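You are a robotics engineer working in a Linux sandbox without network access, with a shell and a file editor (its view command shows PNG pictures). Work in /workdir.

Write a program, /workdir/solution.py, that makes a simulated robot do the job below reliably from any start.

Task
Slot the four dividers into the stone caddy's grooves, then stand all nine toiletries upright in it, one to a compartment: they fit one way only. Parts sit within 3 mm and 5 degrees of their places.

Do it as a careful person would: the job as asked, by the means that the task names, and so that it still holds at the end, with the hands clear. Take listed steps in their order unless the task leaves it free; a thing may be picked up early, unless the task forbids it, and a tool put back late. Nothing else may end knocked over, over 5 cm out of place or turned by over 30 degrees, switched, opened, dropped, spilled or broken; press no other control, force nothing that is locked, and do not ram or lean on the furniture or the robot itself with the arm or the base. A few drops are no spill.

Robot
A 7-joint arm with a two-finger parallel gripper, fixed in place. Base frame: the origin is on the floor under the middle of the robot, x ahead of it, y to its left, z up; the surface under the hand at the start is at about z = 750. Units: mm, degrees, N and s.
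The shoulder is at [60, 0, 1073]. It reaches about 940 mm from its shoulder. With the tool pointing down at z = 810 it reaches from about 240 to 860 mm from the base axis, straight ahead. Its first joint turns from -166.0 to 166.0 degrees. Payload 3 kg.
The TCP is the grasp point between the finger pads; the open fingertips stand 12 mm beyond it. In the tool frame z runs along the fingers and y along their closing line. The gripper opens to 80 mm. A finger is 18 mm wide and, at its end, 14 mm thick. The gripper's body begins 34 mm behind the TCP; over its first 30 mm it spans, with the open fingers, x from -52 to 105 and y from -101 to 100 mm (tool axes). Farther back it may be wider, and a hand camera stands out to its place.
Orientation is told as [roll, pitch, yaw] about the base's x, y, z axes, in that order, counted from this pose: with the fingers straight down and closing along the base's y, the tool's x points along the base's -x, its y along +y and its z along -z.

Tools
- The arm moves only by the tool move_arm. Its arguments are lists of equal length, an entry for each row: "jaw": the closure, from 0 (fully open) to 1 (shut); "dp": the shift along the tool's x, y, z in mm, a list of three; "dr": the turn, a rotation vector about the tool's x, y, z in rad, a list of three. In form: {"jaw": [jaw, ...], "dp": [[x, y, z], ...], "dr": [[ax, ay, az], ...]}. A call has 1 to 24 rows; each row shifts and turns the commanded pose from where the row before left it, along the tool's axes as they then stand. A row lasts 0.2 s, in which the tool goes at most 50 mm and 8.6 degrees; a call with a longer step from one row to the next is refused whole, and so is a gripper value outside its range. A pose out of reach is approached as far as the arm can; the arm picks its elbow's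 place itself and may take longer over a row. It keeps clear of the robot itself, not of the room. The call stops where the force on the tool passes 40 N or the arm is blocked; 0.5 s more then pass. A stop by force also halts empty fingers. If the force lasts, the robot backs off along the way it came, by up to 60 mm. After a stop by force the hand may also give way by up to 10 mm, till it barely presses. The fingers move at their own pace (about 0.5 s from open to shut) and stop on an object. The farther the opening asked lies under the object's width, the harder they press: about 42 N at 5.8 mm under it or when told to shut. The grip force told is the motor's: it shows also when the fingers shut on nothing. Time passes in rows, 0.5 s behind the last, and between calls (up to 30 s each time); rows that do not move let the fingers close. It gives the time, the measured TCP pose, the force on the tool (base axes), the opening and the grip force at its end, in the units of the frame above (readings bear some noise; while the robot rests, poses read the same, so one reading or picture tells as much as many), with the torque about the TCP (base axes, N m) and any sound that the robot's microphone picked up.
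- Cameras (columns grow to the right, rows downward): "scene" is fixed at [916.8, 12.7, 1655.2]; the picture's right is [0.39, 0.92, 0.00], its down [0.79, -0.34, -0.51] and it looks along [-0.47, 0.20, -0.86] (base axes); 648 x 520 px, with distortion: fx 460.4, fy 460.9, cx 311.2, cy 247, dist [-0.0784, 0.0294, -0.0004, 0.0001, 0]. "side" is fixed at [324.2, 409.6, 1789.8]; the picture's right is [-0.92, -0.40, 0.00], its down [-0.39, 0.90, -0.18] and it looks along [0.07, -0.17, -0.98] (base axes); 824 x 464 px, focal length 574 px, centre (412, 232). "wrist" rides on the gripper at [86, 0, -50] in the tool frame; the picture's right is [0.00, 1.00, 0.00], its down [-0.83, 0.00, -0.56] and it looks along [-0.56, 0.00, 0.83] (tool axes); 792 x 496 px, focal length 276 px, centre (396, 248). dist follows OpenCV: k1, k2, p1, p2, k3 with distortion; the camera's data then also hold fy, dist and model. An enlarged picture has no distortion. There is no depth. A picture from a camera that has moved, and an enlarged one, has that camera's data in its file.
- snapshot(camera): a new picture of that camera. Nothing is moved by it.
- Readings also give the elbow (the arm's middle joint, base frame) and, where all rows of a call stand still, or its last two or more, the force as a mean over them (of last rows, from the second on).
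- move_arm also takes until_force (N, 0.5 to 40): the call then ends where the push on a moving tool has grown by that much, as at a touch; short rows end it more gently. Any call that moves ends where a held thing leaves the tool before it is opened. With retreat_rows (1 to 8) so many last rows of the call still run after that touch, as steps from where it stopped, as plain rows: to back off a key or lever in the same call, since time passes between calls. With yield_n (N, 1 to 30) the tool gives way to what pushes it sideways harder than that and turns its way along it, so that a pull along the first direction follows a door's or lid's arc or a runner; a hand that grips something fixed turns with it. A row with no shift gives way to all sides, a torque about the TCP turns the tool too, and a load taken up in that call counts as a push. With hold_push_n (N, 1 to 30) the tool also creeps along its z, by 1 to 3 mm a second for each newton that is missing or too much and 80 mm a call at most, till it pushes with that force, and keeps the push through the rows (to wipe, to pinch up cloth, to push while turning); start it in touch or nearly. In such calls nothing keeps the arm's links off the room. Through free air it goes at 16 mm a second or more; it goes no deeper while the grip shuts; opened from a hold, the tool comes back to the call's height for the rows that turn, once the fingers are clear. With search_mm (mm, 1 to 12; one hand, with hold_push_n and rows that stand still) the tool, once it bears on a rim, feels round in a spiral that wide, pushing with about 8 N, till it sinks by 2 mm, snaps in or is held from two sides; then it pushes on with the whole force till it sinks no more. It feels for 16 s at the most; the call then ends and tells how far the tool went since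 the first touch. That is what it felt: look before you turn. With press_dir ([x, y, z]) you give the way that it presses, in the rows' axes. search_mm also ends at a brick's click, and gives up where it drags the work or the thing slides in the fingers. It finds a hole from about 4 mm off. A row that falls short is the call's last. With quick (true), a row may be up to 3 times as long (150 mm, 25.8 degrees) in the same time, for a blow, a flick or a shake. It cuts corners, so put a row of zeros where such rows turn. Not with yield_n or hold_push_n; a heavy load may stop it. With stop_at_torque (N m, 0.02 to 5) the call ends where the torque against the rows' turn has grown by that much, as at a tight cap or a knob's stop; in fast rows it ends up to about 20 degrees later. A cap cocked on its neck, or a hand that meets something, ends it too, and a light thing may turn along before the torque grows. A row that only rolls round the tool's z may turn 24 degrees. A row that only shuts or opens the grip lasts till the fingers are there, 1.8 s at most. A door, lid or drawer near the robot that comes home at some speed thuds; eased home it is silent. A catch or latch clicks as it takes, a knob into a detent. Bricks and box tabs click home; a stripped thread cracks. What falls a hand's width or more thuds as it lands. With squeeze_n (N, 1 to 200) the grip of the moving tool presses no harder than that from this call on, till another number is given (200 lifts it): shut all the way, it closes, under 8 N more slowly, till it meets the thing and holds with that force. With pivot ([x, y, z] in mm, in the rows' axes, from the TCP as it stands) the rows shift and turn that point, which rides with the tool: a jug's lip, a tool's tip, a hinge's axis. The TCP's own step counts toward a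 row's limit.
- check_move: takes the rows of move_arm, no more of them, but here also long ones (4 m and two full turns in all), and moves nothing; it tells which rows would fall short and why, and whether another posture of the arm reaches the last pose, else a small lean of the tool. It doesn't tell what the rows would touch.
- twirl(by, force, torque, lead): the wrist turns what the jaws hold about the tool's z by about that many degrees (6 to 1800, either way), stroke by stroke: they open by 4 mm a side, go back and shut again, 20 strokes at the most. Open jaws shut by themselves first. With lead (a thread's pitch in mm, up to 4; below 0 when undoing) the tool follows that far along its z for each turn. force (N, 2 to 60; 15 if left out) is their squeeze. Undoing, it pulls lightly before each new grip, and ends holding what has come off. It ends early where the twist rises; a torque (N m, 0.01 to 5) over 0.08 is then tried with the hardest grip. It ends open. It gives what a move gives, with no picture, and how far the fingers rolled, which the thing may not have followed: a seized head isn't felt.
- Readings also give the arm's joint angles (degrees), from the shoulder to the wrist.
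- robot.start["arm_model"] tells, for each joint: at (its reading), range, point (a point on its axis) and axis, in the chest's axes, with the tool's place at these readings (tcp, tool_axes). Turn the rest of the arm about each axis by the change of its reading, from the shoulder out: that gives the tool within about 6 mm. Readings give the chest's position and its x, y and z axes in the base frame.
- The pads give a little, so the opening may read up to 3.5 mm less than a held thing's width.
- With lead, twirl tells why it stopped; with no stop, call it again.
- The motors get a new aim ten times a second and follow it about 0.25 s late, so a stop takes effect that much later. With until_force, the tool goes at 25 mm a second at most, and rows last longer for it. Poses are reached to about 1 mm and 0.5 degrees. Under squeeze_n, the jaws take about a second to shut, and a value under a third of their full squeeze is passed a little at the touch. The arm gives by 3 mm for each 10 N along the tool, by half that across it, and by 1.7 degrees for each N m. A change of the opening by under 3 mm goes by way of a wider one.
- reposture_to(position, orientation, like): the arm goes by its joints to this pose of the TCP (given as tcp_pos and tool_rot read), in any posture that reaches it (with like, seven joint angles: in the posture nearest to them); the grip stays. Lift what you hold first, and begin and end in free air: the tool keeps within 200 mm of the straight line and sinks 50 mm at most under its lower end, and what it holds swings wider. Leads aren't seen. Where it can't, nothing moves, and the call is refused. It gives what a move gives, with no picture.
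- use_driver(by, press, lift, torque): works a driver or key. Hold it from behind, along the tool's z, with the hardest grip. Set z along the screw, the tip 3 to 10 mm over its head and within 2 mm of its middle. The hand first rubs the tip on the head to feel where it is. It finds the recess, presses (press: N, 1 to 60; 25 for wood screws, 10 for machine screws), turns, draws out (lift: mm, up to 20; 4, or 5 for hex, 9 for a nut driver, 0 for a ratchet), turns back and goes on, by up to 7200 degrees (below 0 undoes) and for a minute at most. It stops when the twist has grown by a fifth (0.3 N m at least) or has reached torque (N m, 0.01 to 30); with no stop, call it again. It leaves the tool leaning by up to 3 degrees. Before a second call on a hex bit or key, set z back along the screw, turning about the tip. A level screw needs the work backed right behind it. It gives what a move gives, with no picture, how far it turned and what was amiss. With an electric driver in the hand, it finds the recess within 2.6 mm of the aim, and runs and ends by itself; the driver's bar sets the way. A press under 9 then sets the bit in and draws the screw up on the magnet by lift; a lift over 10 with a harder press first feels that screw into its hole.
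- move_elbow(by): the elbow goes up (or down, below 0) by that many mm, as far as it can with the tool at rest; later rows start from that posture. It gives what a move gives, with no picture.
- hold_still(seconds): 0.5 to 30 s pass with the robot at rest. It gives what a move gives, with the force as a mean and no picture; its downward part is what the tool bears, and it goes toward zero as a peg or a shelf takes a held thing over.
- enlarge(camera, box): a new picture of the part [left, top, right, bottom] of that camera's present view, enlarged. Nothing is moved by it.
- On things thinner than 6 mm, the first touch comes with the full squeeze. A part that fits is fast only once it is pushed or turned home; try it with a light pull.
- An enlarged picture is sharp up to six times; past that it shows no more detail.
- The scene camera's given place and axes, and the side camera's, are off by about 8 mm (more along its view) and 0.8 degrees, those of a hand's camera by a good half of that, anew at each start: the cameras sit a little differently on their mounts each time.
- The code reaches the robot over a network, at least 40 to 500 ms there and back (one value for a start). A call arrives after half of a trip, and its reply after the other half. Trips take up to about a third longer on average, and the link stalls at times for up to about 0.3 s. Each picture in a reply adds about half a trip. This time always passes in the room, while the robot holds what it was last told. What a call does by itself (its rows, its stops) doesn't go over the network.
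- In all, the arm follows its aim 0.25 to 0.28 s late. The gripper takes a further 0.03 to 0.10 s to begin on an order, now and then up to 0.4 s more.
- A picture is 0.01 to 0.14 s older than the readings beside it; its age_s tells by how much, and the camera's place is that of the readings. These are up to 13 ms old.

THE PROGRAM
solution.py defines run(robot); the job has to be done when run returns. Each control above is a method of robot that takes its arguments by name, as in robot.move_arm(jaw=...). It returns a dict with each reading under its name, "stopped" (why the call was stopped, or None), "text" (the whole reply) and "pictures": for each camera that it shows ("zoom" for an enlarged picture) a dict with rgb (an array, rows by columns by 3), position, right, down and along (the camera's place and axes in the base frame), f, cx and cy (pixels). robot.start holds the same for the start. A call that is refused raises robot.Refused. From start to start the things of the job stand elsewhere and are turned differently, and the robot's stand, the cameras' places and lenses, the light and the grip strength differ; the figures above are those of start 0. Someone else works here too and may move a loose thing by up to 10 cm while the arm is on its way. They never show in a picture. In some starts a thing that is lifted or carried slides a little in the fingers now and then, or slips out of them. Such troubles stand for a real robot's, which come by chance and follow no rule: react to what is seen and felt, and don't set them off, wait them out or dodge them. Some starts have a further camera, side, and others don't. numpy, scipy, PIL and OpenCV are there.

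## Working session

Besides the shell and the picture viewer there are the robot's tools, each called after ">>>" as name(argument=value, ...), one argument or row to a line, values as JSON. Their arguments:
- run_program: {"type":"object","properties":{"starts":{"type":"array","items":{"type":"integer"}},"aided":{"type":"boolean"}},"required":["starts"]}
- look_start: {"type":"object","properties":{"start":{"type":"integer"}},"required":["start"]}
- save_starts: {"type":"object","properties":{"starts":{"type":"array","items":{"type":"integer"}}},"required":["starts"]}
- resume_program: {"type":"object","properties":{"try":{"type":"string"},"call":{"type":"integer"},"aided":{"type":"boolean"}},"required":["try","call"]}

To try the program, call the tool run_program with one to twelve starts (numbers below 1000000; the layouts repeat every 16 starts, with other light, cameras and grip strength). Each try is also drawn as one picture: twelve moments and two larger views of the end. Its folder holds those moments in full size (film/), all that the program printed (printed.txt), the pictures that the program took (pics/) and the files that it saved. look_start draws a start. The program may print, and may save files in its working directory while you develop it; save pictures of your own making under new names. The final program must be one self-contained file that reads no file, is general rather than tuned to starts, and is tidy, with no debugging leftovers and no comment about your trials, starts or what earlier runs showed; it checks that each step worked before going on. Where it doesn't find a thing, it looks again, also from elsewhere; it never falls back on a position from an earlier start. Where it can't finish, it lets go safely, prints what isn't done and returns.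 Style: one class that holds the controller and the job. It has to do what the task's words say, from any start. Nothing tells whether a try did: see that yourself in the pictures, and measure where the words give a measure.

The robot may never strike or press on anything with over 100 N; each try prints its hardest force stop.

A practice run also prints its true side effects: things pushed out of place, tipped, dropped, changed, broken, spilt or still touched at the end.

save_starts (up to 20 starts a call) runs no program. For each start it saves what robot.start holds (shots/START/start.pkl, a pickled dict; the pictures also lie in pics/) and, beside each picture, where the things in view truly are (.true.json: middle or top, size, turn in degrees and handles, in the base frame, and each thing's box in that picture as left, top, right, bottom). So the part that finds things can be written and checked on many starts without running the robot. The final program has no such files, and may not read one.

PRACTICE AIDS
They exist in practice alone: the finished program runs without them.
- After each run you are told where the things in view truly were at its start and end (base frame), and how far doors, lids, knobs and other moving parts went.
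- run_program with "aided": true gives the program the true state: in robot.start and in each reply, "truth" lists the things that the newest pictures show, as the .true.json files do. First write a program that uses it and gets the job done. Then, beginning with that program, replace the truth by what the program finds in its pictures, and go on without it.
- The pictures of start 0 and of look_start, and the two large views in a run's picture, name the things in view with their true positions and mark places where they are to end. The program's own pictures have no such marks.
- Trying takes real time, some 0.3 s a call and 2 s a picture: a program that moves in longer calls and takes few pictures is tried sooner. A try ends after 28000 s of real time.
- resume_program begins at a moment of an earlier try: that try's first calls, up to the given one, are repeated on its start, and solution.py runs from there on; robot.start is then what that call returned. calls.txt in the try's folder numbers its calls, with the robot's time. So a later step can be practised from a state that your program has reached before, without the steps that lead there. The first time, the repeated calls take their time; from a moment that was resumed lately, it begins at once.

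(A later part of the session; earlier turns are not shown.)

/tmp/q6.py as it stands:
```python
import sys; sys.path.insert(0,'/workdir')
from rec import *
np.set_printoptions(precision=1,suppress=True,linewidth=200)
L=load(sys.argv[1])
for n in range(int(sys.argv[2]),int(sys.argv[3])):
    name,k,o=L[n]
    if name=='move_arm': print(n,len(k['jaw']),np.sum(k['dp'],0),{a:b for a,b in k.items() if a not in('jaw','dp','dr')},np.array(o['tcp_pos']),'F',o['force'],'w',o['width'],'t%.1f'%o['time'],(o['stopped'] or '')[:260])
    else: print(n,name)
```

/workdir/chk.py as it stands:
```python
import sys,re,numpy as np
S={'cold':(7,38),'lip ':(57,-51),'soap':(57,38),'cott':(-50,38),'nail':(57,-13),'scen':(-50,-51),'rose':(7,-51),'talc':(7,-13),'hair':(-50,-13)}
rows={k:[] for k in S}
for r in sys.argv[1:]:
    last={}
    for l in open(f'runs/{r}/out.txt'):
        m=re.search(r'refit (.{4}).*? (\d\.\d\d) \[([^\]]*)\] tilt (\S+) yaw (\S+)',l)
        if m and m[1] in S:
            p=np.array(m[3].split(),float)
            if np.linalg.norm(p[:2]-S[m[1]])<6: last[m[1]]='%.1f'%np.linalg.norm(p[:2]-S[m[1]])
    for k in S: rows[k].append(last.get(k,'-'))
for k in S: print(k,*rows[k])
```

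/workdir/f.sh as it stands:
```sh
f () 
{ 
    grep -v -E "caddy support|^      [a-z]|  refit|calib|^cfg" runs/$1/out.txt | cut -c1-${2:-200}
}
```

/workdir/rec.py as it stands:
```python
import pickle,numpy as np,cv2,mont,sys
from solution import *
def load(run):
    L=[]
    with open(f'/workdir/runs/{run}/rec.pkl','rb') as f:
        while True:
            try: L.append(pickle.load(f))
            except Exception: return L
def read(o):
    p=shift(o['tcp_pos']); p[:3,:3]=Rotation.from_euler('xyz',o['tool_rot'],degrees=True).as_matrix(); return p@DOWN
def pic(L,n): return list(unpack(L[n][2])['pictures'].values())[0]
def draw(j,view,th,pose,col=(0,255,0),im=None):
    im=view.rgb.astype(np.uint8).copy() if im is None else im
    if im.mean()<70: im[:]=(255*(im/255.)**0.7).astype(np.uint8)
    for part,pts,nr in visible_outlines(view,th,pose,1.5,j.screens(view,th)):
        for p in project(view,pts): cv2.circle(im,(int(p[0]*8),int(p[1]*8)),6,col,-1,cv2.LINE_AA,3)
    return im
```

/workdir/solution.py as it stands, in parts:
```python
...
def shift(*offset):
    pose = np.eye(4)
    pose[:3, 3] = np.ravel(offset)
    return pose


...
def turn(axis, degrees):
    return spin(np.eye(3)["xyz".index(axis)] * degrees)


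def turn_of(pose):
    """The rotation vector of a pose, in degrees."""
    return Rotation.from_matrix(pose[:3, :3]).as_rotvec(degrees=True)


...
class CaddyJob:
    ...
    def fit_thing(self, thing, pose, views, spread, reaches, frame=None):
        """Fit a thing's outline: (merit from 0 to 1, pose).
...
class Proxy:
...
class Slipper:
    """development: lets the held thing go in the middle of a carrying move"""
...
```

>>> run_program(
  starts=[100,101,102,103,104,105,106,107],
)

```text
start 100: the program ran to its end; ended at 1377 s after 811 calls; force stops 1, the hardest at 40 N; side effects: none; picture: runs/023_start100/film.png
truly, at the start (base frame, mm): long divider middle [489.0, 192.0, 774.0], turned -45.0 degrees; short divider middle [630.0, 50.0, 774.0], turned 135.0 degrees; long divider middle [660.0, 80.0, 774.0], turned 135.0 degrees; short divider middle [518.0, 221.0, 774.0], turned -45.0 degrees; cold cream jar middle [753.0, 103.0, 784.0], turned -45.0 degrees; lip balm middle [579.0, 390.0, 791.0], turned 116.0 degrees; soap carton middle [379.0, 288.0, 794.0], turned 133.0 degrees; cotton bud box middle [817.0, 156.0, 799.0], turned 56.0 degrees; nail polish middle [858.0, -60.0, 790.0], turned -23.0 degrees; scent bottle middle [458.0, 515.0, 795.0], turned 145.0 degrees; rose water bottle middle [764.0, 380.0, 801.0], turned 137.0 degrees; talc tin middle [432.0, 402.0, 816.0], turned -110.0 degrees; hair oil bottle middle [508.0, 433.0, 819.0], turned -4.0 degrees; right wardrobe door middle [215.0, 767.0, 1231.0], turned to 0.0 degrees (shut 0.0, open 86.0)
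truly, at the end (base frame, mm): long divider middle [651.0, 213.0, 784.0], turned -45.0 degrees; short divider middle [657.0, 255.0, 784.0], turned 45.0 degrees; long divider middle [682.0, 244.0, 784.0], turned -45.0 degrees; short divider middle [703.0, 210.0, 784.0], turned 45.0 degrees; cold cream jar middle [708.0, 260.0, 794.0], turned -28.0 degrees; lip balm middle [679.0, 160.0, 801.0], turned 88.0 degrees; soap carton middle [742.0, 223.0, 804.0], turned 135.0 degrees; cotton bud box middle [667.0, 299.0, 809.0], turned 135.0 degrees; nail polish middle [707.0, 188.0, 809.0], turned -44.0 degrees; scent bottle middle [604.0, 237.0, 814.0], turned -45.0 degrees; rose water bottle middle [644.0, 196.0, 820.0], turned 134.0 degrees; talc tin middle [672.0, 223.0, 826.0], turned 132.0 degrees; hair oil bottle middle [631.0, 264.0, 829.0], turned -16.0 degrees; stone caddy middle [675.0, 237.0, 779.0], turned -45.0 degrees; black work board middle [640.0, 202.0, 760.0], turned -45.0 degrees; kettle lid middle [880.0, 522.0, 925.0], turned 32.0 degrees
truly, parts that move: right wardrobe door turns from 0 (shut) to 86 (open) degrees: 0 at the start, 0 to 0 on the way, 0 at the end; cutlery drawer slides from 0 (shut) to 310 (open) mm: 0 at the start, 0 to 0 on the way, 0 at the end
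Setback: the short divider slipped out of the fingers.
Setback: the short divider has shifted too far in the fingers.
Setback: the hair oil bottle slipped out of the fingers.
Done: four dividers and nine toiletries are in the caddy.
calls 811 pics 142 sim 1376.6 real 1050 cpu 76

start 101: the program ran to its end; ended at 1313 s after 697 calls; force stops 0; side effects: none; picture: runs/023_start101/film.png
truly, at the start (base frame, mm): long divider middle [489.0, 192.0, 774.0], turned -45.0 degrees; short divider middle [630.0, 50.0, 774.0], turned 135.0 degrees; long divider middle [660.0, 80.0, 774.0], turned 135.0 degrees; short divider middle [518.0, 222.0, 774.0], turned -45.0 degrees; cold cream jar middle [916.0, -61.0, 775.0], turned 4.0 degrees; lip balm middle [319.0, 352.0, 762.0], turned 43.0 degrees; soap carton middle [537.0, 311.0, 794.0], turned 35.0 degrees; cotton bud box middle [812.0, 69.0, 799.0], turned -23.0 degrees; nail polish middle [872.0, 106.0, 799.0], turned 10.0 degrees; scent bottle middle [429.0, 469.0, 795.0], turned -51.0 degrees; rose water bottle middle [892.0, 210.0, 801.0], turned 68.0 degrees; talc tin middle [614.0, 364.0, 816.0], turned -61.0 degrees; hair oil bottle middle [504.0, 449.0, 819.0], turned -31.0 degrees; black work board middle [640.0, 202.0, 760.0], turned -45.0 degrees; stone caddy middle [675.0, 237.0, 779.0], turned -45.0 degrees
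truly, at the end (base frame, mm): long divider middle [682.0, 243.0, 784.0], turned -45.0 degrees; short divider middle [703.0, 209.0, 784.0], turned 45.0 degrees; long divider middle [651.0, 213.0, 784.0], turned -45.0 degrees; short divider middle [658.0, 255.0, 784.0], turned 45.0 degrees; cold cream jar middle [707.0, 258.0, 794.0], turned 62.0 degrees; lip balm middle [680.0, 161.0, 801.0], turned -42.0 degrees; soap carton middle [742.0, 224.0, 804.0], turned -45.0 degrees; cotton bud box middle [667.0, 299.0, 809.0], turned -45.0 degrees; nail polish middle [707.0, 188.0, 809.0], turned 138.0 degrees; scent bottle middle [605.0, 237.0, 814.0], turned -45.0 degrees; rose water bottle middle [644.0, 195.0, 820.0], turned 135.0 degrees; talc tin middle [671.0, 223.0, 826.0], turned -45.0 degrees; hair oil bottle middle [631.0, 263.0, 829.0], turned -50.0 degrees; stone caddy middle [675.0, 237.0, 779.0], turned -45.0 degrees; black work board middle [640.0, 202.0, 760.0], turned -45.0 degrees; kettle lid middle [879.0, 523.0, 925.0], turned 32.0 degrees
Done: four dividers and nine toiletries are in the caddy.
calls 697 pics 100 sim 1312.0 real 915 cpu 42

start 102: the program ran to its end; ended at 1266 s after 793 calls; force stops 0; side effects: none; picture: runs/023_start102/film.png
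truly, at the start (base frame, mm): long divider middle [418.0, 192.0, 774.0], turned -45.0 degrees; short divider middle [559.0, 50.0, 774.0], turned 135.0 degrees; long divider middle [589.0, 80.0, 774.0], turned 135.0 degrees; short divider middle [448.0, 222.0, 774.0], turned -45.0 degrees; cold cream jar middle [791.0, 104.0, 784.0], turned -69.0 degrees; lip balm middle [332.0, 289.0, 791.0], turned 151.0 degrees; soap carton middle [477.0, 363.0, 794.0], turned -30.0 degrees; cotton bud box middle [794.0, -73.0, 790.0], turned -13.0 degrees; nail polish middle [678.0, -78.0, 799.0], turned 104.0 degrees; scent bottle middle [254.0, 376.0, 771.0], turned 146.0 degrees; rose water bottle middle [771.0, 283.0, 801.0], turned -174.0 degrees; talc tin middle [382.0, 364.0, 816.0], turned -151.0 degrees; hair oil bottle middle [380.0, 521.0, 810.0], turned 81.0 degrees
truly, at the end (base frame, mm): long divider middle [580.0, 213.0, 784.0], turned -45.0 degrees; short divider middle [632.0, 210.0, 784.0], turned 45.0 degrees; long divider middle [611.0, 244.0, 784.0], turned -45.0 degrees; short divider middle [587.0, 255.0, 784.0], turned 45.0 degrees; cold cream jar middle [636.0, 259.0, 794.0], turned -53.0 degrees; lip balm middle [609.0, 162.0, 801.0], turned 150.0 degrees; soap carton middle [672.0, 225.0, 804.0], turned -45.0 degrees; cotton bud box middle [597.0, 300.0, 809.0], turned -45.0 degrees; nail polish middle [635.0, 189.0, 809.0], turned 133.0 degrees; scent bottle middle [532.0, 237.0, 814.0], turned -45.0 degrees; rose water bottle middle [574.0, 196.0, 820.0], turned 135.0 degrees; talc tin middle [600.0, 224.0, 826.0], turned 135.0 degrees; hair oil bottle middle [560.0, 264.0, 829.0], turned 55.0 degrees; stone caddy middle [604.0, 237.0,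 779.0], turned -45.0 degrees; black work board middle [569.0, 202.0, 760.0], turned -45.0 degrees; cutlery drawer middle [539.0, 306.0, 638.0], slid to 0.0 (shut 0.0, open 310.0)
truly, parts that move: cutlery drawer slides from 0 (shut) to 310 (open) mm: 0 at the start, 0 to 0 on the way, 0 at the end; sundries drawer slides from 0 (shut) to 310 (open) mm: 0 at the start, 0 to 0 on the way, 0 at the end
Setback: the lip balm slipped out of the fingers.
Setback: the scent bottle slipped out of the fingers.
Done: four dividers and nine toiletries are in the caddy.
calls 793 pics 130 sim 1265.9 real 924 cpu 58

start 103: the program ran to its end; ended at 1289 s after 749 calls; force stops 0; side effects: none; picture: runs/023_start103/film.png
truly, at the start (base frame, mm): long divider middle [453.0, 298.0, 774.0], turned -45.0 degrees; short divider middle [595.0, 156.0, 774.0], turned 135.0 degrees; long divider middle [624.0, 186.0, 774.0], turned 135.0 degrees; short divider middle [483.0, 327.0, 774.0], turned -45.0 degrees; cold cream jar middle [880.0, 127.0, 775.0], turned -15.0 degrees; lip balm middle [392.0, 564.0, 782.0], turned -10.0 degrees; soap carton middle [510.0, 523.0, 794.0], turned 47.0 degrees; cotton bud box middle [868.0, 59.0, 771.0], turned 158.0 degrees; nail polish middle [698.0, 26.0, 799.0], turned 40.0 degrees; scent bottle middle [467.0, 421.0, 804.0], turned 4.0 degrees; rose water bottle middle [742.0, 418.0, 801.0], turned 126.0 degrees; talc tin middle [425.0, 625.0, 807.0], turned 50.0 degrees; hair oil bottle middle [358.0, 385.0, 819.0], turned -118.0 degrees; black work board middle [605.0, 308.0, 760.0], turned -45.0 degrees; stone caddy middle [640.0, 343.0, 779.0], turned -45.0 degrees
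truly, at the end (base frame, mm): long divider middle [646.0, 349.0, 784.0], turned -45.0 degrees; short divider middle [668.0, 315.0, 784.0], turned 45.0 degrees; long divider middle [615.0, 318.0, 784.0], turned -45.0 degrees; short divider middle [622.0, 360.0, 784.0], turned 45.0 degrees; cold cream jar middle [672.0, 365.0, 794.0], turned 61.0 degrees; lip balm middle [644.0, 266.0, 801.0], turned -50.0 degrees; soap carton middle [708.0, 329.0, 804.0], turned -45.0 degrees; cotton bud box middle [632.0, 405.0, 809.0], turned 135.0 degrees; nail polish middle [671.0, 293.0, 809.0], turned 135.0 degrees; scent bottle middle [569.0, 342.0, 814.0], turned -45.0 degrees; rose water bottle middle [609.0, 301.0, 820.0], turned 135.0 degrees; talc tin middle [636.0, 328.0, 826.0], turned -45.0 degrees; hair oil bottle middle [596.0, 368.0, 829.0], turned -136.0 degrees; stone caddy middle [640.0, 343.0, 779.0], turned -45.0 degrees; black work board middle [605.0, 308.0, 760.0], turned -45.0 degrees; kettle lid middle [844.0, 628.0, 925.0], turned 32.0 degrees
Done: four dividers and nine toiletries are in the caddy.
calls 749 pics 112 sim 1288.3 real 897 cpu 40

start 104: the program ran to its end; ended at 1119 s after 685 calls; force stops 0; side effects: none; picture: runs/023_start104/film.png
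truly, at the start (base frame, mm): long divider middle [160.0, 481.0, 774.0], turned 0.0 degrees; short divider middle [360.0, 481.0, 774.0], turned 180.0 degrees; long divider middle [360.0, 523.0, 774.0], turned 180.0 degrees; short divider middle [160.0, 523.0, 774.0], turned 0.0 degrees; cold cream jar middle [425.0, 572.0, 784.0], turned -155.0 degrees; lip balm middle [-86.0, 478.0, 782.0], turned 77.0 degrees; soap carton middle [19.0, 608.0, 794.0], turned -99.0 degrees; cotton bud box middle [527.0, 649.0, 799.0], turned -164.0 degrees; nail polish middle [430.0, 645.0, 799.0], turned -85.0 degrees; scent bottle middle [2.0, 532.0, 804.0], turned -56.0 degrees; rose water bottle middle [412.0, 802.0, 762.0], turned 160.0 degrees; talc tin middle [90.0, 662.0, 816.0], turned -177.0 degrees; hair oil bottle middle [32.0, 459.0, 819.0], turned 81.0 degrees; black work board middle [260.0, 595.0, 760.0], turned 0.0 degrees; stone caddy middle [260.0, 645.0, 779.0], turned 0.0 degrees
truly, at the end (base frame, mm): long divider middle [260.0, 610.0, 784.0], turned 0.0 degrees; short divider middle [299.0, 644.0, 784.0], turned 90.0 degrees; long divider middle [260.0, 654.0, 784.0], turned 0.0 degrees; short divider middle [235.0, 645.0, 784.0], turned 90.0 degrees; cold cream jar middle [267.0, 682.0, 794.0], turned -141.0 degrees; lip balm middle [317.0, 594.0, 801.0], turned 39.0 degrees; soap carton middle [317.0, 683.0, 804.0], turned -180.0 degrees; cotton bud box middle [209.0, 683.0, 809.0], turned -180.0 degrees; nail polish middle [317.0, 631.0, 809.0], turned 0.0 degrees; scent bottle middle [210.0, 594.0, 814.0], turned 0.0 degrees; rose water bottle middle [267.0, 594.0, 820.0], turned 1.0 degrees; talc tin middle [267.0, 631.0, 826.0], turned -180.0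 degrees; hair oil bottle middle [210.0, 632.0, 829.0], turned 63.0 degrees; stone caddy middle [260.0, 645.0, 779.0], turned 0.0 degrees; black work board middle [260.0, 595.0, 760.0], turned 0.0 degrees; kettle lid middle [203.0, 991.0, 925.0], turned 77.0 degrees
Done: four dividers and nine toiletries are in the caddy.
calls 685 pics 108 sim 1118.4 real 839 cpu 62

start 105: the program ran to its end; ended at 1392 s after 792 calls; force stops 0; side effects: none; picture: runs/023_start105/film.png
truly, at the start (base frame, mm): long divider middle [418.0, 262.0, 774.0], turned -45.0 degrees; short divider middle [559.0, 121.0, 774.0], turned 135.0 degrees; long divider middle [589.0, 151.0, 774.0], turned 135.0 degrees; short divider middle [448.0, 292.0, 774.0], turned -45.0 degrees; cold cream jar middle [696.0, 25.0, 784.0], turned -51.0 degrees; lip balm middle [349.0, 533.0, 763.0], turned 39.0 degrees; soap carton middle [438.0, 375.0, 794.0], turned 139.0 degrees; cotton bud box middle [760.0, 193.0, 799.0], turned -163.0 degrees; nail polish middle [820.0, 148.0, 799.0], turned 1.0 degrees; scent bottle middle [322.0, 379.0, 804.0], turned 104.0 degrees; rose water bottle middle [695.0, 432.0, 801.0], turned -28.0 degrees; talc tin middle [553.0, 423.0, 816.0], turned -134.0 degrees; hair oil bottle middle [419.0, 439.0, 819.0], turned 73.0 degrees; stone caddy middle [605.0, 308.0, 779.0], turned -45.0 degrees; black work board middle [569.0, 272.0, 760.0], turned -45.0 degrees
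truly, at the end (base frame, mm): long divider middle [612.0, 314.0, 784.0], turned -45.0 degrees; short divider middle [633.0, 280.0, 784.0], turned 45.0 degrees; long divider middle [580.0, 283.0, 784.0], turned -45.0 degrees; short divider middle [587.0, 325.0, 784.0], turned 45.0 degrees; cold cream jar middle [636.0, 330.0, 794.0], turned -21.0 degrees; lip balm middle [609.0, 231.0, 801.0], turned 55.0 degrees; soap carton middle [673.0, 295.0, 804.0], turned 135.0 degrees; cotton bud box middle [597.0, 371.0, 809.0], turned 135.0 degrees; nail polish middle [637.0, 259.0, 809.0], turned -42.0 degrees; scent bottle middle [534.0, 306.0, 814.0], turned 135.0 degrees; rose water bottle middle [574.0, 267.0, 820.0], turned -46.0 degrees; talc tin middle [601.0, 293.0, 826.0], turned -41.0 degrees; hair oil bottle middle [560.0, 335.0, 829.0], turned 60.0 degrees; stone caddy middle [605.0, 308.0, 779.0], turned -45.0 degrees; black work board middle [569.0, 272.0, 760.0], turned -45.0 degrees; kettle lid middle [809.0, 593.0, 925.0], turned 32.0 degrees
Setback: the cotton bud box slipped out of the fingers.
Done: four dividers and nine toiletries are in the caddy.
calls 792 pics 127 sim 1391.1 real 1013 cpu 54

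start 106: the program ran to its end; ended at 1070 s after 678 calls; force stops 0; side effects: none; picture: runs/023_start106/film.png
truly, at the start (base frame, mm): long divider middle [559.0, 333.0, 774.0], turned -45.0 degrees; short divider middle [701.0, 192.0, 774.0], turned 135.0 degrees; long divider middle [730.0, 221.0, 774.0], turned 135.0 degrees; short divider middle [589.0, 363.0, 774.0], turned -45.0 degrees; cold cream jar middle [826.0, 134.0, 784.0], turned 70.0 degrees; lip balm middle [501.0, 434.0, 791.0], turned -17.0 degrees; soap carton middle [612.0, 563.0, 794.0], turned 17.0 degrees; cotton bud box middle [924.0, 59.0, 790.0], turned 58.0 degrees; nail polish middle [932.0, 256.0, 799.0], turned -153.0 degrees; scent bottle middle [517.0, 523.0, 804.0], turned 71.0 degrees; rose water bottle middle [787.0, 529.0, 801.0], turned 118.0 degrees; talc tin middle [591.0, 468.0, 816.0], turned 99.0 degrees; hair oil bottle middle [408.0, 540.0, 810.0], turned -169.0 degrees; black work board middle [711.0, 343.0, 760.0], turned -45.0 degrees; stone caddy middle [746.0, 378.0, 779.0], turned -45.0 degrees
truly, at the end (base frame, mm): long divider middle [721.0, 354.0, 784.0], turned -45.0 degrees; short divider middle [774.0, 351.0, 784.0], turned 45.0 degrees; long divider middle [753.0, 385.0, 784.0], turned -45.0 degrees; short divider middle [728.0, 396.0, 784.0], turned 45.0 degrees; cold cream jar middle [776.0, 400.0, 794.0], turned 101.0 degrees; lip balm middle [749.0, 301.0, 801.0], turned -37.0 degrees; soap carton middle [813.0, 364.0, 804.0], turned -45.0 degrees; cotton bud box middle [737.0, 440.0, 809.0], turned 135.0 degrees; nail polish middle [777.0, 328.0, 809.0], turned -45.0 degrees; scent bottle middle [675.0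, 378.0, 814.0], turned 135.0 degrees; rose water bottle middle [715.0, 337.0, 820.0], turned 135.0 degrees; talc tin middle [742.0, 365.0, 826.0], turned 135.0 degrees; hair oil bottle middle [701.0, 405.0, 829.0], turned 167.0 degrees; stone caddy middle [746.0, 379.0, 779.0], turned -45.0 degrees; black work board middle [711.0, 343.0, 760.0], turned -45.0 degrees; kettle lid middle [950.0, 664.0, 925.0], turned 32.0 degrees
Done: four dividers and nine toiletries are in the caddy.
calls 678 pics 95 sim 1070.0 real 799 cpu 30

start 107: the program ran to its end; ended at 1145 s after 695 calls; force stops 0; side effects: none; picture: runs/023_start107/film.png
truly, at the start (base frame, mm): long divider middle [453.0, 227.0, 774.0], turned -45.0 degrees; short divider middle [595.0, 86.0, 774.0], turned 135.0 degrees; long divider middle [624.0, 115.0, 774.0], turned 135.0 degrees; short divider middle [483.0, 257.0, 774.0], turned -45.0 degrees; cold cream jar middle [720.0, 160.0, 784.0], turned 102.0 degrees; lip balm middle [374.0, 309.0, 791.0], turned -152.0 degrees; soap carton middle [507.0, 316.0, 794.0], turned 108.0 degrees; cotton bud box middle [824.0, 116.0, 799.0], turned -173.0 degrees; nail polish middle [807.0, -36.0, 790.0], turned 69.0 degrees; scent bottle middle [515.0, 398.0, 804.0], turned -140.0 degrees; rose water bottle middle [688.0, 426.0, 801.0], turned 0.0 degrees; talc tin middle [307.0, 433.0, 807.0], turned 35.0 degrees; hair oil bottle middle [332.0, 510.0, 768.0], turned -134.0 degrees; right wardrobe door middle [179.0, 802.0, 1231.0], turned to 0.0 degrees (shut 0.0, open 86.0)
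truly, at the end (base frame, mm): long divider middle [646.0, 279.0, 784.0], turned -45.0 degrees; short divider middle [667.0, 245.0, 784.0], turned 45.0 degrees; long divider middle [615.0, 248.0, 784.0], turned -45.0 degrees; short divider middle [622.0, 290.0, 784.0], turned 45.0 degrees; cold cream jar middle [672.0, 294.0, 794.0], turned 117.0 degrees; lip balm middle [644.0, 196.0, 801.0], turned -177.0 degrees; soap carton middle [707.0, 260.0, 804.0], turned 135.0 degrees; cotton bud box middle [632.0, 335.0, 809.0], turned 135.0 degrees; nail polish middle [671.0, 223.0, 809.0], turned 135.0 degrees; scent bottle middle [568.0, 272.0, 814.0], turned 134.0 degrees; rose water bottle middle [609.0, 232.0, 820.0], turned -46.0 degrees; talc tin middle [636.0, 259.0, 826.0], turned -45.0 degrees; hair oil bottle middle [595.0, 298.0, 829.0], turned -156.0 degrees; stone caddy middle [640.0, 272.0, 779.0], turned -45.0 degrees; black work board middle [605.0, 237.0, 760.0], turned -45.0 degrees; kettle lid middle [844.0, 558.0, 925.0], turned 32.0 degrees
truly, parts that move: right wardrobe door turns from 0 (shut) to 86 (open) degrees: 0 at the start, 0 to 0 on the way, 0 at the end; cutlery drawer slides from 0 (shut) to 310 (open) mm: 0 at the start, 0 to 0 on the way, 0 at the end
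Done: four dividers and nine toiletries are in the caddy.
calls 695 pics 102 sim 1144.4 real 837 cpu 43
```

```bash
cd /workdir; grep -h INSPECT runs/023_start*/out.txt | cut -c1-200; python3 chk.py $(ls runs | grep 023_); . ./f.sh; grep -B3 -A3 "STOP.*40\|STOP.*force on the tool passed" runs/023_start100/out.txt | cut -c1-200 | head -20; echo; grep -A6 -E "MOVE (talc|nail).*to \[ *(7|57)\. +-13" runs/023_start105/out.txt runs/023_start100/out.txt runs/023_start101/out.txt -h | cut -c1-230
```

```text
#811 p142 t1377 INSPECT cold=0.94/0.3 lip =0.61/0.7 soap=0.93/0.1 cott=0.93/0.3 nail=0.83/0.5 scen=0.72/0.2 rose=0.64/0.6 talc=0.76/0.2 hair=0.71/0.3
#697 p100 t1312 INSPECT cold=0.93/0.2 lip =0.65/0.6 soap=0.93/0.2 cott=0.95/0.2 nail=0.82/0.7 scen=0.79/0.4 rose=0.72/0.3 talc=0.77/0.4 hair=0.71/0.6
#793 p130 t1266 INSPECT cold=0.90/0.6 lip =0.68/0.5 soap=0.93/0.4 cott=0.83/0.3 nail=0.70/0.1 scen=0.72/0.0 rose=0.64/0.5 talc=0.71/0.3 hair=0.66/0.5
#749 p112 t1288 INSPECT cold=0.84/0.2 lip =0.71/0.6 soap=0.95/0.2 cott=0.81/0.2 nail=0.86/0.1 scen=0.77/0.3 rose=0.67/0.3 talc=0.78/0.3 hair=0.73/0.5
#685 p108 t1118 INSPECT cold=0.86/0.3 lip =0.63/0.8 soap=0.95/0.2 cott=0.93/0.2 nail=0.87/0.6 scen=0.74/0.3 rose=0.63/0.3 talc=0.69/0.5 hair=0.73/0.8
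#792 p127 t1391 INSPECT cold=0.90/0.5 lip =0.72/0.7 soap=0.90/0.6 cott=0.88/0.8 nail=0.86/0.5 scen=0.72/0.3 rose=0.61/0.4 talc=0.76/0.2 hair=0.69/0.5
#678 p95 t1070 INSPECT cold=0.86/0.1 lip =0.76/0.5 soap=0.93/0.1 cott=0.90/0.2 nail=0.86/0.2 scen=0.74/0.1 rose=0.68/0.4 talc=0.75/0.4 hair=0.73/0.2
#695 p102 t1144 INSPECT cold=0.91/0.3 lip =0.68/0.7 soap=0.95/0.3 cott=0.95/0.2 nail=0.83/0.5 scen=0.70/0.6 rose=0.62/0.2 talc=0.77/0.5 hair=0.72/0.7
cold 1.0 1.1 0.1 0.2 1.1 0.4 1.4 0.6
lip  0.4 0.6 0.8 0.2 0.7 1.1 1.6 0.2
soap 0.1 0.6 1.0 0.5 0.3 1.0 0.7 0.4
cott 0.5 0.4 0.9 0.6 0.8 0.6 0.5 0.5
nail 0.7 1.0 1.0 0.4 0.4 0.5 1.3 0.7
scen 0.5 1.0 0.8 0.5 0.4 1.1 0.9 0.9
rose 0.2 1.0 0.4 1.1 1.0 0.8 1.0 0.5
talc 0.4 0.1 0.5 0.4 0.6 0.8 0.8 0.6
hair 0.8 0.5 0.6 0.7 0.5 0.9 0.2 0.1
#119 p27 t206   refit long divider 0.94 [ 0.   9.2 10. ] tilt 0.0 yaw -0.1
#119 p27 t206 MOVE short divider to [-25.   0.  10.] up 1.0 cost 5.2 tilt 10/10 w 4/16 tcp [-14.  -0.  26.] cpu 0
#122 p28 t214   refit short divider 0.77 [  99.7 -163.7   -0. ] tilt 0.0 yaw -180.0
   #132 STOP stopped in row 1: the force on the tool passed its limit at 40 N (the readings are from after the stop) F [-1.9, -1.4, 0.8] w 4.1
#134 p30 t236   grip 0.67 d [ 0.6 -0.   1. ] [-0.   0.1  0. ] w 4.1 F [-2.3 -1.1  1.2]  -179.8
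   #135 STOP stopped in row 11: the held thing left the tool F [-1.2, -0.4, 0.5] w 0.1
Setback: the short divider slipped out of the fingers.

#517 p87 t936 MOVE nail polish to [ 57. -13.  10.] up 1.0 cost 0.2 tilt 0/0 w 15/27 tcp [-0. -0. 68.] cpu 0
#519 p88 t941   refit nail polish 0.82 [265.4  39.7  -0. ] tilt 0.0 yaw 50.6
#530 p90 t957   grip 0.55 d [ 0.1 -0.1 -0.2] [0. 0. 0.] w 14.3 F [-0.1  0.5  0.1]  50.7
#533 p91 t964   hold True 0.49 0.49  0.2
#556 p91 t1002   lower True steps 21 off [-0.   0.1  0. ] F [-0.7 -0.   4.4] maxlat 1.4 maxT 0.10  
#560 p92 t1008   refit nail polish 0.85 [ 56.9 -13.5  10. ] tilt 0.0 yaw -4.8
#560 p92 t1008 MOVE nail polish to [ 57. -13.  10.] up 1.0 cost 0.0 tilt 0/0 w 15/27 tcp [ 0.  0. 68.] cpu 0
#562 p93 t1011   refit nail polish 0.87 [ 57.3 -12.8  10. ] tilt 0.0 yaw -4.9
#573 p95 t1027   grip 0.69 d [-0.3 -0.1  0.5] [ 0. -0. -0.] w 14.1 F [-0.2  0.2  0.2]  -5.1
#578 p98 t1032   hold True 0.59 0.58 0.67 0.73  0.0
#601 p98 t1071   lower True steps 21 off [ 0.5 -0.2  0.2] F [-0.5 -0.4  3.6] maxlat 0.7 maxT 0.09  
#605 p99 t1078   refit nail polish 0.78 [ 57.3 -12.6  10. ] tilt 0.0 yaw 1.8
#605 p99 t1078 MOVE scent bottle to [-50. -51.  10.] up 1.0 cost 0.2 tilt 0/0 w 18/30 tcp [-0.  0. 78.] cpu 0
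--
#692 p109 t1223 MOVE talc tin to [  7. -13.  10.] up 1.0 cost 1.6 tilt 0/0 w 26/38 tcp [  0.   0. 112.] cpu 0
#695 p110 t1231   refit talc tin 0.77 [-224.1   66.4   -0. ] tilt 0.0 yaw 179.0
#706 p112 t1246   grip 0.79 d [-0.3 -0.2 -0.1] [ 0.1  0.  -0. ] w 25.4 F [-0.2 -0.  -0.1]  179.1
#711 p115 t1253   hold True 0.43 0.42 0.66 0.67 SLID [-0.9  0.4  1.2] [-0.1  0.  -0. ]  -179.9
#734 p115 t1294   lower True steps 21 off [-0.1  0.3 -0.1] F [-0.7 -0.2  4.1] maxlat 1.7 maxT 0.21  
#738 p116 t1300   refit talc tin 0.64 [  7.6 -12.5  10.1] tilt 0.0 yaw -176.9
#738 p116 t1300 MOVE hair oil bottle to [-50. -13.  10.] up 1.0 cost 0.4 tilt 0/0 w 20/32 tcp [ -0.  -0. 113.] cpu 0
--
#551 p99 t966 MOVE nail polish to [ 57. -13.  10.] up 1.0 cost 0.3 tilt 0/0 w 15/27 tcp [-0. -0. 68.] cpu 0
#553 p100 t970   refit nail polish 0.53 [-361.  -135.3   -9. ] tilt 0.0 yaw -150.4
#564 p102 t985   grip 0.70 d [ 0.3 -0.1 -0.2] [ 0.  -0.3 -0. ] w 14.1 F [-0.3  0.1 -0.2]  -150.4
#568 p103 t995   hold True 0.71 0.70  179.7
#591 p103 t1030   lower True steps 21 off [-0.1 -0.1  0.1] F [0.4 0.3 4.3] maxlat 0.6 maxT 0.06  
#595 p104 t1036   refit nail polish 0.64 [ 56.9 -12.3  10. ] tilt 0.0 yaw -179.7
#595 p104 t1036 MOVE scent bottle to [-50. -51.  10.] up 1.0 cost 0.5 tilt 0/0 w 18/30 tcp [ 0. -0. 78.] cpu 0
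--
#682 p114 t1173 MOVE talc tin to [  7. -13.  10.] up 1.0 cost 1.8 tilt 0/0 w 26/38 tcp [  0.   0. 112.] cpu 0
#684 p115 t1176   refit talc tin 0.79 [-288.8  -55.5    0. ] tilt 0.0 yaw 115.0
#695 p117 t1189   grip 0.85 d [-0.1  0.2  0. ] [-0.1  0.1 -0. ] w 25.3 F [-0.3 -0.   0.5]  114.8
#700 p120 t1197   hold True 0.50 0.48 0.73 0.80 SLID [2.4 0.3 1.1] [-0.1 -0.9 -0. ]  0.3
#721 p120 t1231   lower True steps 19 off [0.3 0.1 2.2] F [-0.2  0.   2.4] maxlat 1.0 maxT 0.10  
#725 p121 t1236   refit talc tin 0.52 [  7.4 -12.8  10.1] tilt 0.0 yaw -0.0
#725 p121 t1236 MOVE hair oil bottle to [-50. -13.  10.] up 1.0 cost 0.4 tilt 0/0 w 20/32 tcp [ -0.   0. 113.] cpu 0
--
#469 p69 t900 MOVE nail polish to [ 57. -13.  10.] up 1.0 cost 5.4 tilt 20/20 w 15/27 tcp [-0. -0. 73.] cpu 0
#472 p70 t908   refit nail polish 0.83 [231.9  46.1   0. ] tilt 0.0 yaw 52.4
#483 p72 t927   grip 0.67 d [0.4 0.  0.3] [ 0.   0.1 -0. ] w 14.5 F [0.  0.1 0.1]  52.3
#487 p73 t938   hold True 0.74 0.65  180.0
#510 p73 t979   lower True steps 21 off [-0.4 -0.3  0.2] F [-1.  -0.3  5. ] maxlat 1.1 maxT 0.07  
#514 p74 t985   refit nail polish 0.58 [ 57.4 -12.1  10. ] tilt 0.0 yaw -178.6
#514 p74 t985 MOVE scent bottle to [-50. -51.  10.] up 1.0 cost 0.2 tilt 0/1 w 18/30 tcp [-0. -0. 78.] cpu 0
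--
#601 p84 t1143 MOVE talc tin to [  7. -13.  10.] up 1.0 cost 1.8 tilt 0/0 w 26/38 tcp [ -0.   0. 112.] cpu 0
#603 p85 t1148   refit talc tin 0.90 [-254.9  -90.4    0. ] tilt 0.0 yaw 120.3
#614 p87 t1163   grip 0.86 d [-0.3 -0.  -0.6] [-0.   0.4  0. ] w 25.4 F [ 0.3 -0.1  0.1]  120.5
#617 p88 t1171   hold True 0.83 0.74  179.9
#640 p88 t1212   lower True steps 21 off [ 0.1 -0.3 -0. ] F [1.2 0.1 4.3] maxlat 1.2 maxT 0.07  
#644 p89 t1218   refit talc tin 0.80 [  7.1 -13.1  10. ] tilt 0.0 yaw 179.8
#644 p89 t1218 MOVE hair oil bottle to [-50. -13.  10.] up 1.0 cost 0.4 tilt 0/1 w 20/32 tcp [ -0.  -0. 113.] cpu 0
```

```bash
cd /workdir; export OMP_NUM_THREADS=1; cat > t_yaw.py <<'E'
import sys,io,contextlib
import solution as S
from solution import *
rows=[]
class Y(Dev):
    def free(s,views):
        th=s.held; fr=s.tool@s.hold; fr=shift(s.tool[:3,3])@shift(-fr[:3,3])@fr
        best=max((s.fit_thing(th,s.tool@s.hold@turn('z',a),views,(1.,1.,1.,.3,.3,4),(3,2,1,.6),fr) for a in (-4,0,4)),key=by_merit)
        return '%.2f:%5.1f'%(best[0],turn_of(inv(s.tool@s.hold)@best[1])[2])
    def picture(s,*a): s.last=super().picture(*a); return s.last
    def note_hold(s,p,r):
        x=super().note_hold(p,r); s.txt='%s w%.0f grip %.2f %s'%(s.held.name[:4],s.width,s.sighting.merit,s.free([s.last])); return x
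    def check_hold(s,*a):
        x=super().check_hold(*a); s.txt+=' hold '+s.free([s.last]); return x
    def let_go(s,t):
        th=s.held; super().let_go(t)
        if not th.round and not th.notches and len(th.parts)>1 and th.pose is not None: rows.append(s.txt+' end %5.1f'%turn_of(inv(t)@th.pose)[2])
for run in sys.argv[1:]:
    with contextlib.redirect_stdout(io.StringIO()):
        p=Proxy(None,f'runs/{run}/rec.pkl',10**6); r=Slipper(p); j=Y(r); r.job=j; j.cfg={}
        try: j.run()
        except SystemExit as e: rows.append(str(e))
    print(run); print('\n'.join(rows)); rows.clear()
E
(python3 t_yaw.py 023_start10{0,1,2,3} > /tmp/ya.txt 2>&1 &); python3 t_yaw.py 023_start10{4,5,6,7} > /tmp/yb.txt 2>&1; sleep 20; cat /tmp/ya.txt /tmp/yb.txt
```

```text
023_start104
nail w15 grip 0.87 0.81:  0.6 hold 0.72: -0.6 end  -0.7
scen w17 grip 0.79 0.80:  0.0 hold 0.80: -0.3 end   1.1
rose w57 grip 0.83 0.83:  0.5 hold 0.86: -0.6 end   0.0
rose w57 grip 0.85 0.80:  0.2 hold 0.90:  1.3 end   0.3
rose w19 grip 0.51 0.58: -0.7 hold 0.59:  0.8 end   0.5
talc w25 grip 0.86 0.85: -0.1 hold 0.85: -0.2 end  -0.2
023_start105
talc w57 grip 0.85 0.85: -0.7 hold 0.73: -0.4 end  -0.5
nail w14 grip 0.55 0.81: -4.4 hold 0.84: -5.0 end  -4.8
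nail w14 grip 0.69 0.80:  3.2 hold 0.82:  2.9 end   1.8
scen w17 grip 0.76 0.75:  0.2 hold 0.79:  1.5 end  -1.8
rose w19 grip 0.58 0.57: -0.6 hold 0.62: -1.2 end  -1.3
talc w25 grip 0.79 0.82:  0.6 hold 0.82:  3.4 end   3.1
023_start106
nail w14 grip 0.82 0.88:  2.0 hold 0.84:  1.1 end   1.3
nail w14 grip 0.83 0.83: -0.1 hold 0.86: -0.0 end  -1.2
scen w17 grip 0.79 0.80:  0.1 hold 0.75:  0.2 end  -1.4
rose w19 grip 0.41 0.42:  0.8 hold 0.49:  1.2 end   1.0
rose w20 grip 0.82 0.82: -0.2 hold 0.62: -0.2 end   0.2
talc w25 grip 0.94 0.95:  0.1 hold 0.94:  0.0 end  -0.2
023_start107
nail w14 grip 0.83 0.69:  3.1 hold 0.78:  3.3 end   0.8
scen w18 grip 0.77 0.78: -0.0 hold 0.76: -0.1 end   1.1
rose w20 grip 0.81 0.79: -0.1 hold 0.83: -0.9 end   0.2
talc w26 grip 0.61 0.61:  0.1 hold 0.81:  0.2 end   0.1
```

```bash
sleep 30; cat /tmp/ya.txt; cd /workdir; export OMP_NUM_THREADS=1; python3 /tmp/q6.py 023_start105 520 531 | cut -c1-150;  python3 /tmp/q6.py 023_start100 126 136 | cut -c1-150
```

```text
023_start100
nail w14 grip 0.80 0.75: -0.0 hold 0.69: -0.4 end  -0.3
nail w14 grip 0.70 0.70: -0.1 hold 0.72:  0.0 end   0.3
scen w17 grip 0.72 0.78:  0.2 hold 0.84: -0.2 end  -0.5
rose w20 grip 0.52 0.52: -0.1 hold 0.63: -0.3 end  -0.4
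talc w25 grip 0.85 0.93: -0.0 hold 0.90: -2.2 end  -0.0
023_start101
talc w36 grip 0.87 0.87: -0.2 hold 0.90: -0.3 end  -0.2
nail w14 grip 0.67 0.83:  3.5 hold 0.80:  3.1 end   1.4
scen w18 grip 0.75 0.82: -0.2 hold 0.86: -0.3 end   0.4
rose w20 grip 0.66 0.63: -0.1 hold 0.63: -0.7 end   0.2
talc w25 grip 0.86 0.86: -0.6 hold 0.83: -0.7 end  -0.2
023_start102
nail w15 grip 0.78 0.83: -1.8 hold 0.65: -3.8 end  -2.7
scen w25 grip 0.60 0.63:  0.2 hold 0.69:  0.2 end  -0.0
scen w25 grip 0.85 0.87: -0.5 hold 0.69: -3.4 end  -0.3
scen w18 grip 0.77 0.78: -0.4 hold 0.81: -0.3 end  -1.9
rose w20 grip 0.46 0.48:  0.8 hold 0.56:  0.5 end   0.9
talc w25 grip 0.84 0.85:  0.1 hold 0.65:  0.2 end   0.0
023_start103
rose w20 grip 0.79 0.79:  0.2 hold 0.62:  0.1 end   0.3
nail w14 grip 0.89 0.89:  0.2 hold 0.89: -0.2 end   0.4
scen w18 grip 0.76 0.77:  0.0 hold 0.67: -0.1 end  -1.0
rose w20 grip 0.86 0.81: -0.0 hold 0.94:  0.2 end   0.1
talc w25 grip 0.90 0.91:  0.3 hold 0.92:  0.1 end   0.4
520 2 [0 0 0] {} [819.4 146.8 916. ] F [-0.3, 0.0, -0.3] w 27.6 t942.5 
521 4 [-0.6 -0.8 -0. ] {} [820.2 147.2 915.7] F [0.7, -0.4, -0.8] w 27.6 t944.0 
522 4 [-0.  -0.  57.8] {'until_force': 6} [821.9 147.1 859.5] F [0.1, -0.1, 0.4] w 27.6 t947.1 
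523 snapshot
524 2 [-0.  0. 26.] {'until_force': 6} [821.3 147.1 833.6] F [0.6, 0.2, 0.5] w 27.6 t949.3 
525 4 [-0.   0.   1.8] {} [821.2 147.4 831.6] F [0.9, -0.6, -0.7] w 27.6 t950.8 
526 4 [-0.1  0.2  1.8] {} [821.  147.2 829.1] F [0.4, 0.2, 0.3] w 27.6 t952.4 
527 4 [-0.2  0.2  1.4] {} [820.3 148.  827.2] F [-0.2, 0.2, 0.7] w 27.6 t953.9 
528 4 [-0.1 -0.2  1.3] {} [821.3 148.6 826.4] F [0.1, -0.2, -0.4] w 27.6 t955.5 
529 2 [0 0 0] {} [821.2 148.6 826.4] F [0.9, 0.6, -0.6] w 14.3 t956.8 
530 enlarge
126 snapshot
127 2 [-3.1  0.  17.7] {'until_force': 6} [639.4  41.3 789.7] F [0.8, -0.2, 0.3] w 16.4 t223.5 
128 4 [-0.3  0.   1.8] {} [638.9  41.1 787.8] F [0.0, 0.3, 1.3] w 16.4 t224.9 
129 4 [-0.1 -0.3  1.3] {} [639.8  41.5 786.5] F [-0.5, -0.2, -0.2] w 16.4 t226.3 
130 4 [-0.2  0.   1.3] {} [639.9  41.4 785.1] F [0.0, -0.2, 0.1] w 16.4 t227.8 
131 4 [-0.3  0.   1.3] {} [639.8  41.6 783.9] F [-0.8, 0.6, -0.2] w 16.4 t229.2 
132 2 [0 0 0] {} [639.7  41.5 785.1] F [-1.9, -1.4, 0.8] w 4.1 t230.0 stopped in row 1: the force on the tool passed its limit at 40 N (the readings a
133 2 [0 0 0] {} [639.8  41.4 785. ] F [-2.3, -1.3, 0.8] w 4.1 t235.8 
134 enlarge
135 11 [ 11.    0.  -64.6] {} [640.   41.4 851.3] F [-1.2, -0.4, 0.5] w 0.1 t239.1 stopped in row 11: the held thing left the tool; the commanded pose
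```

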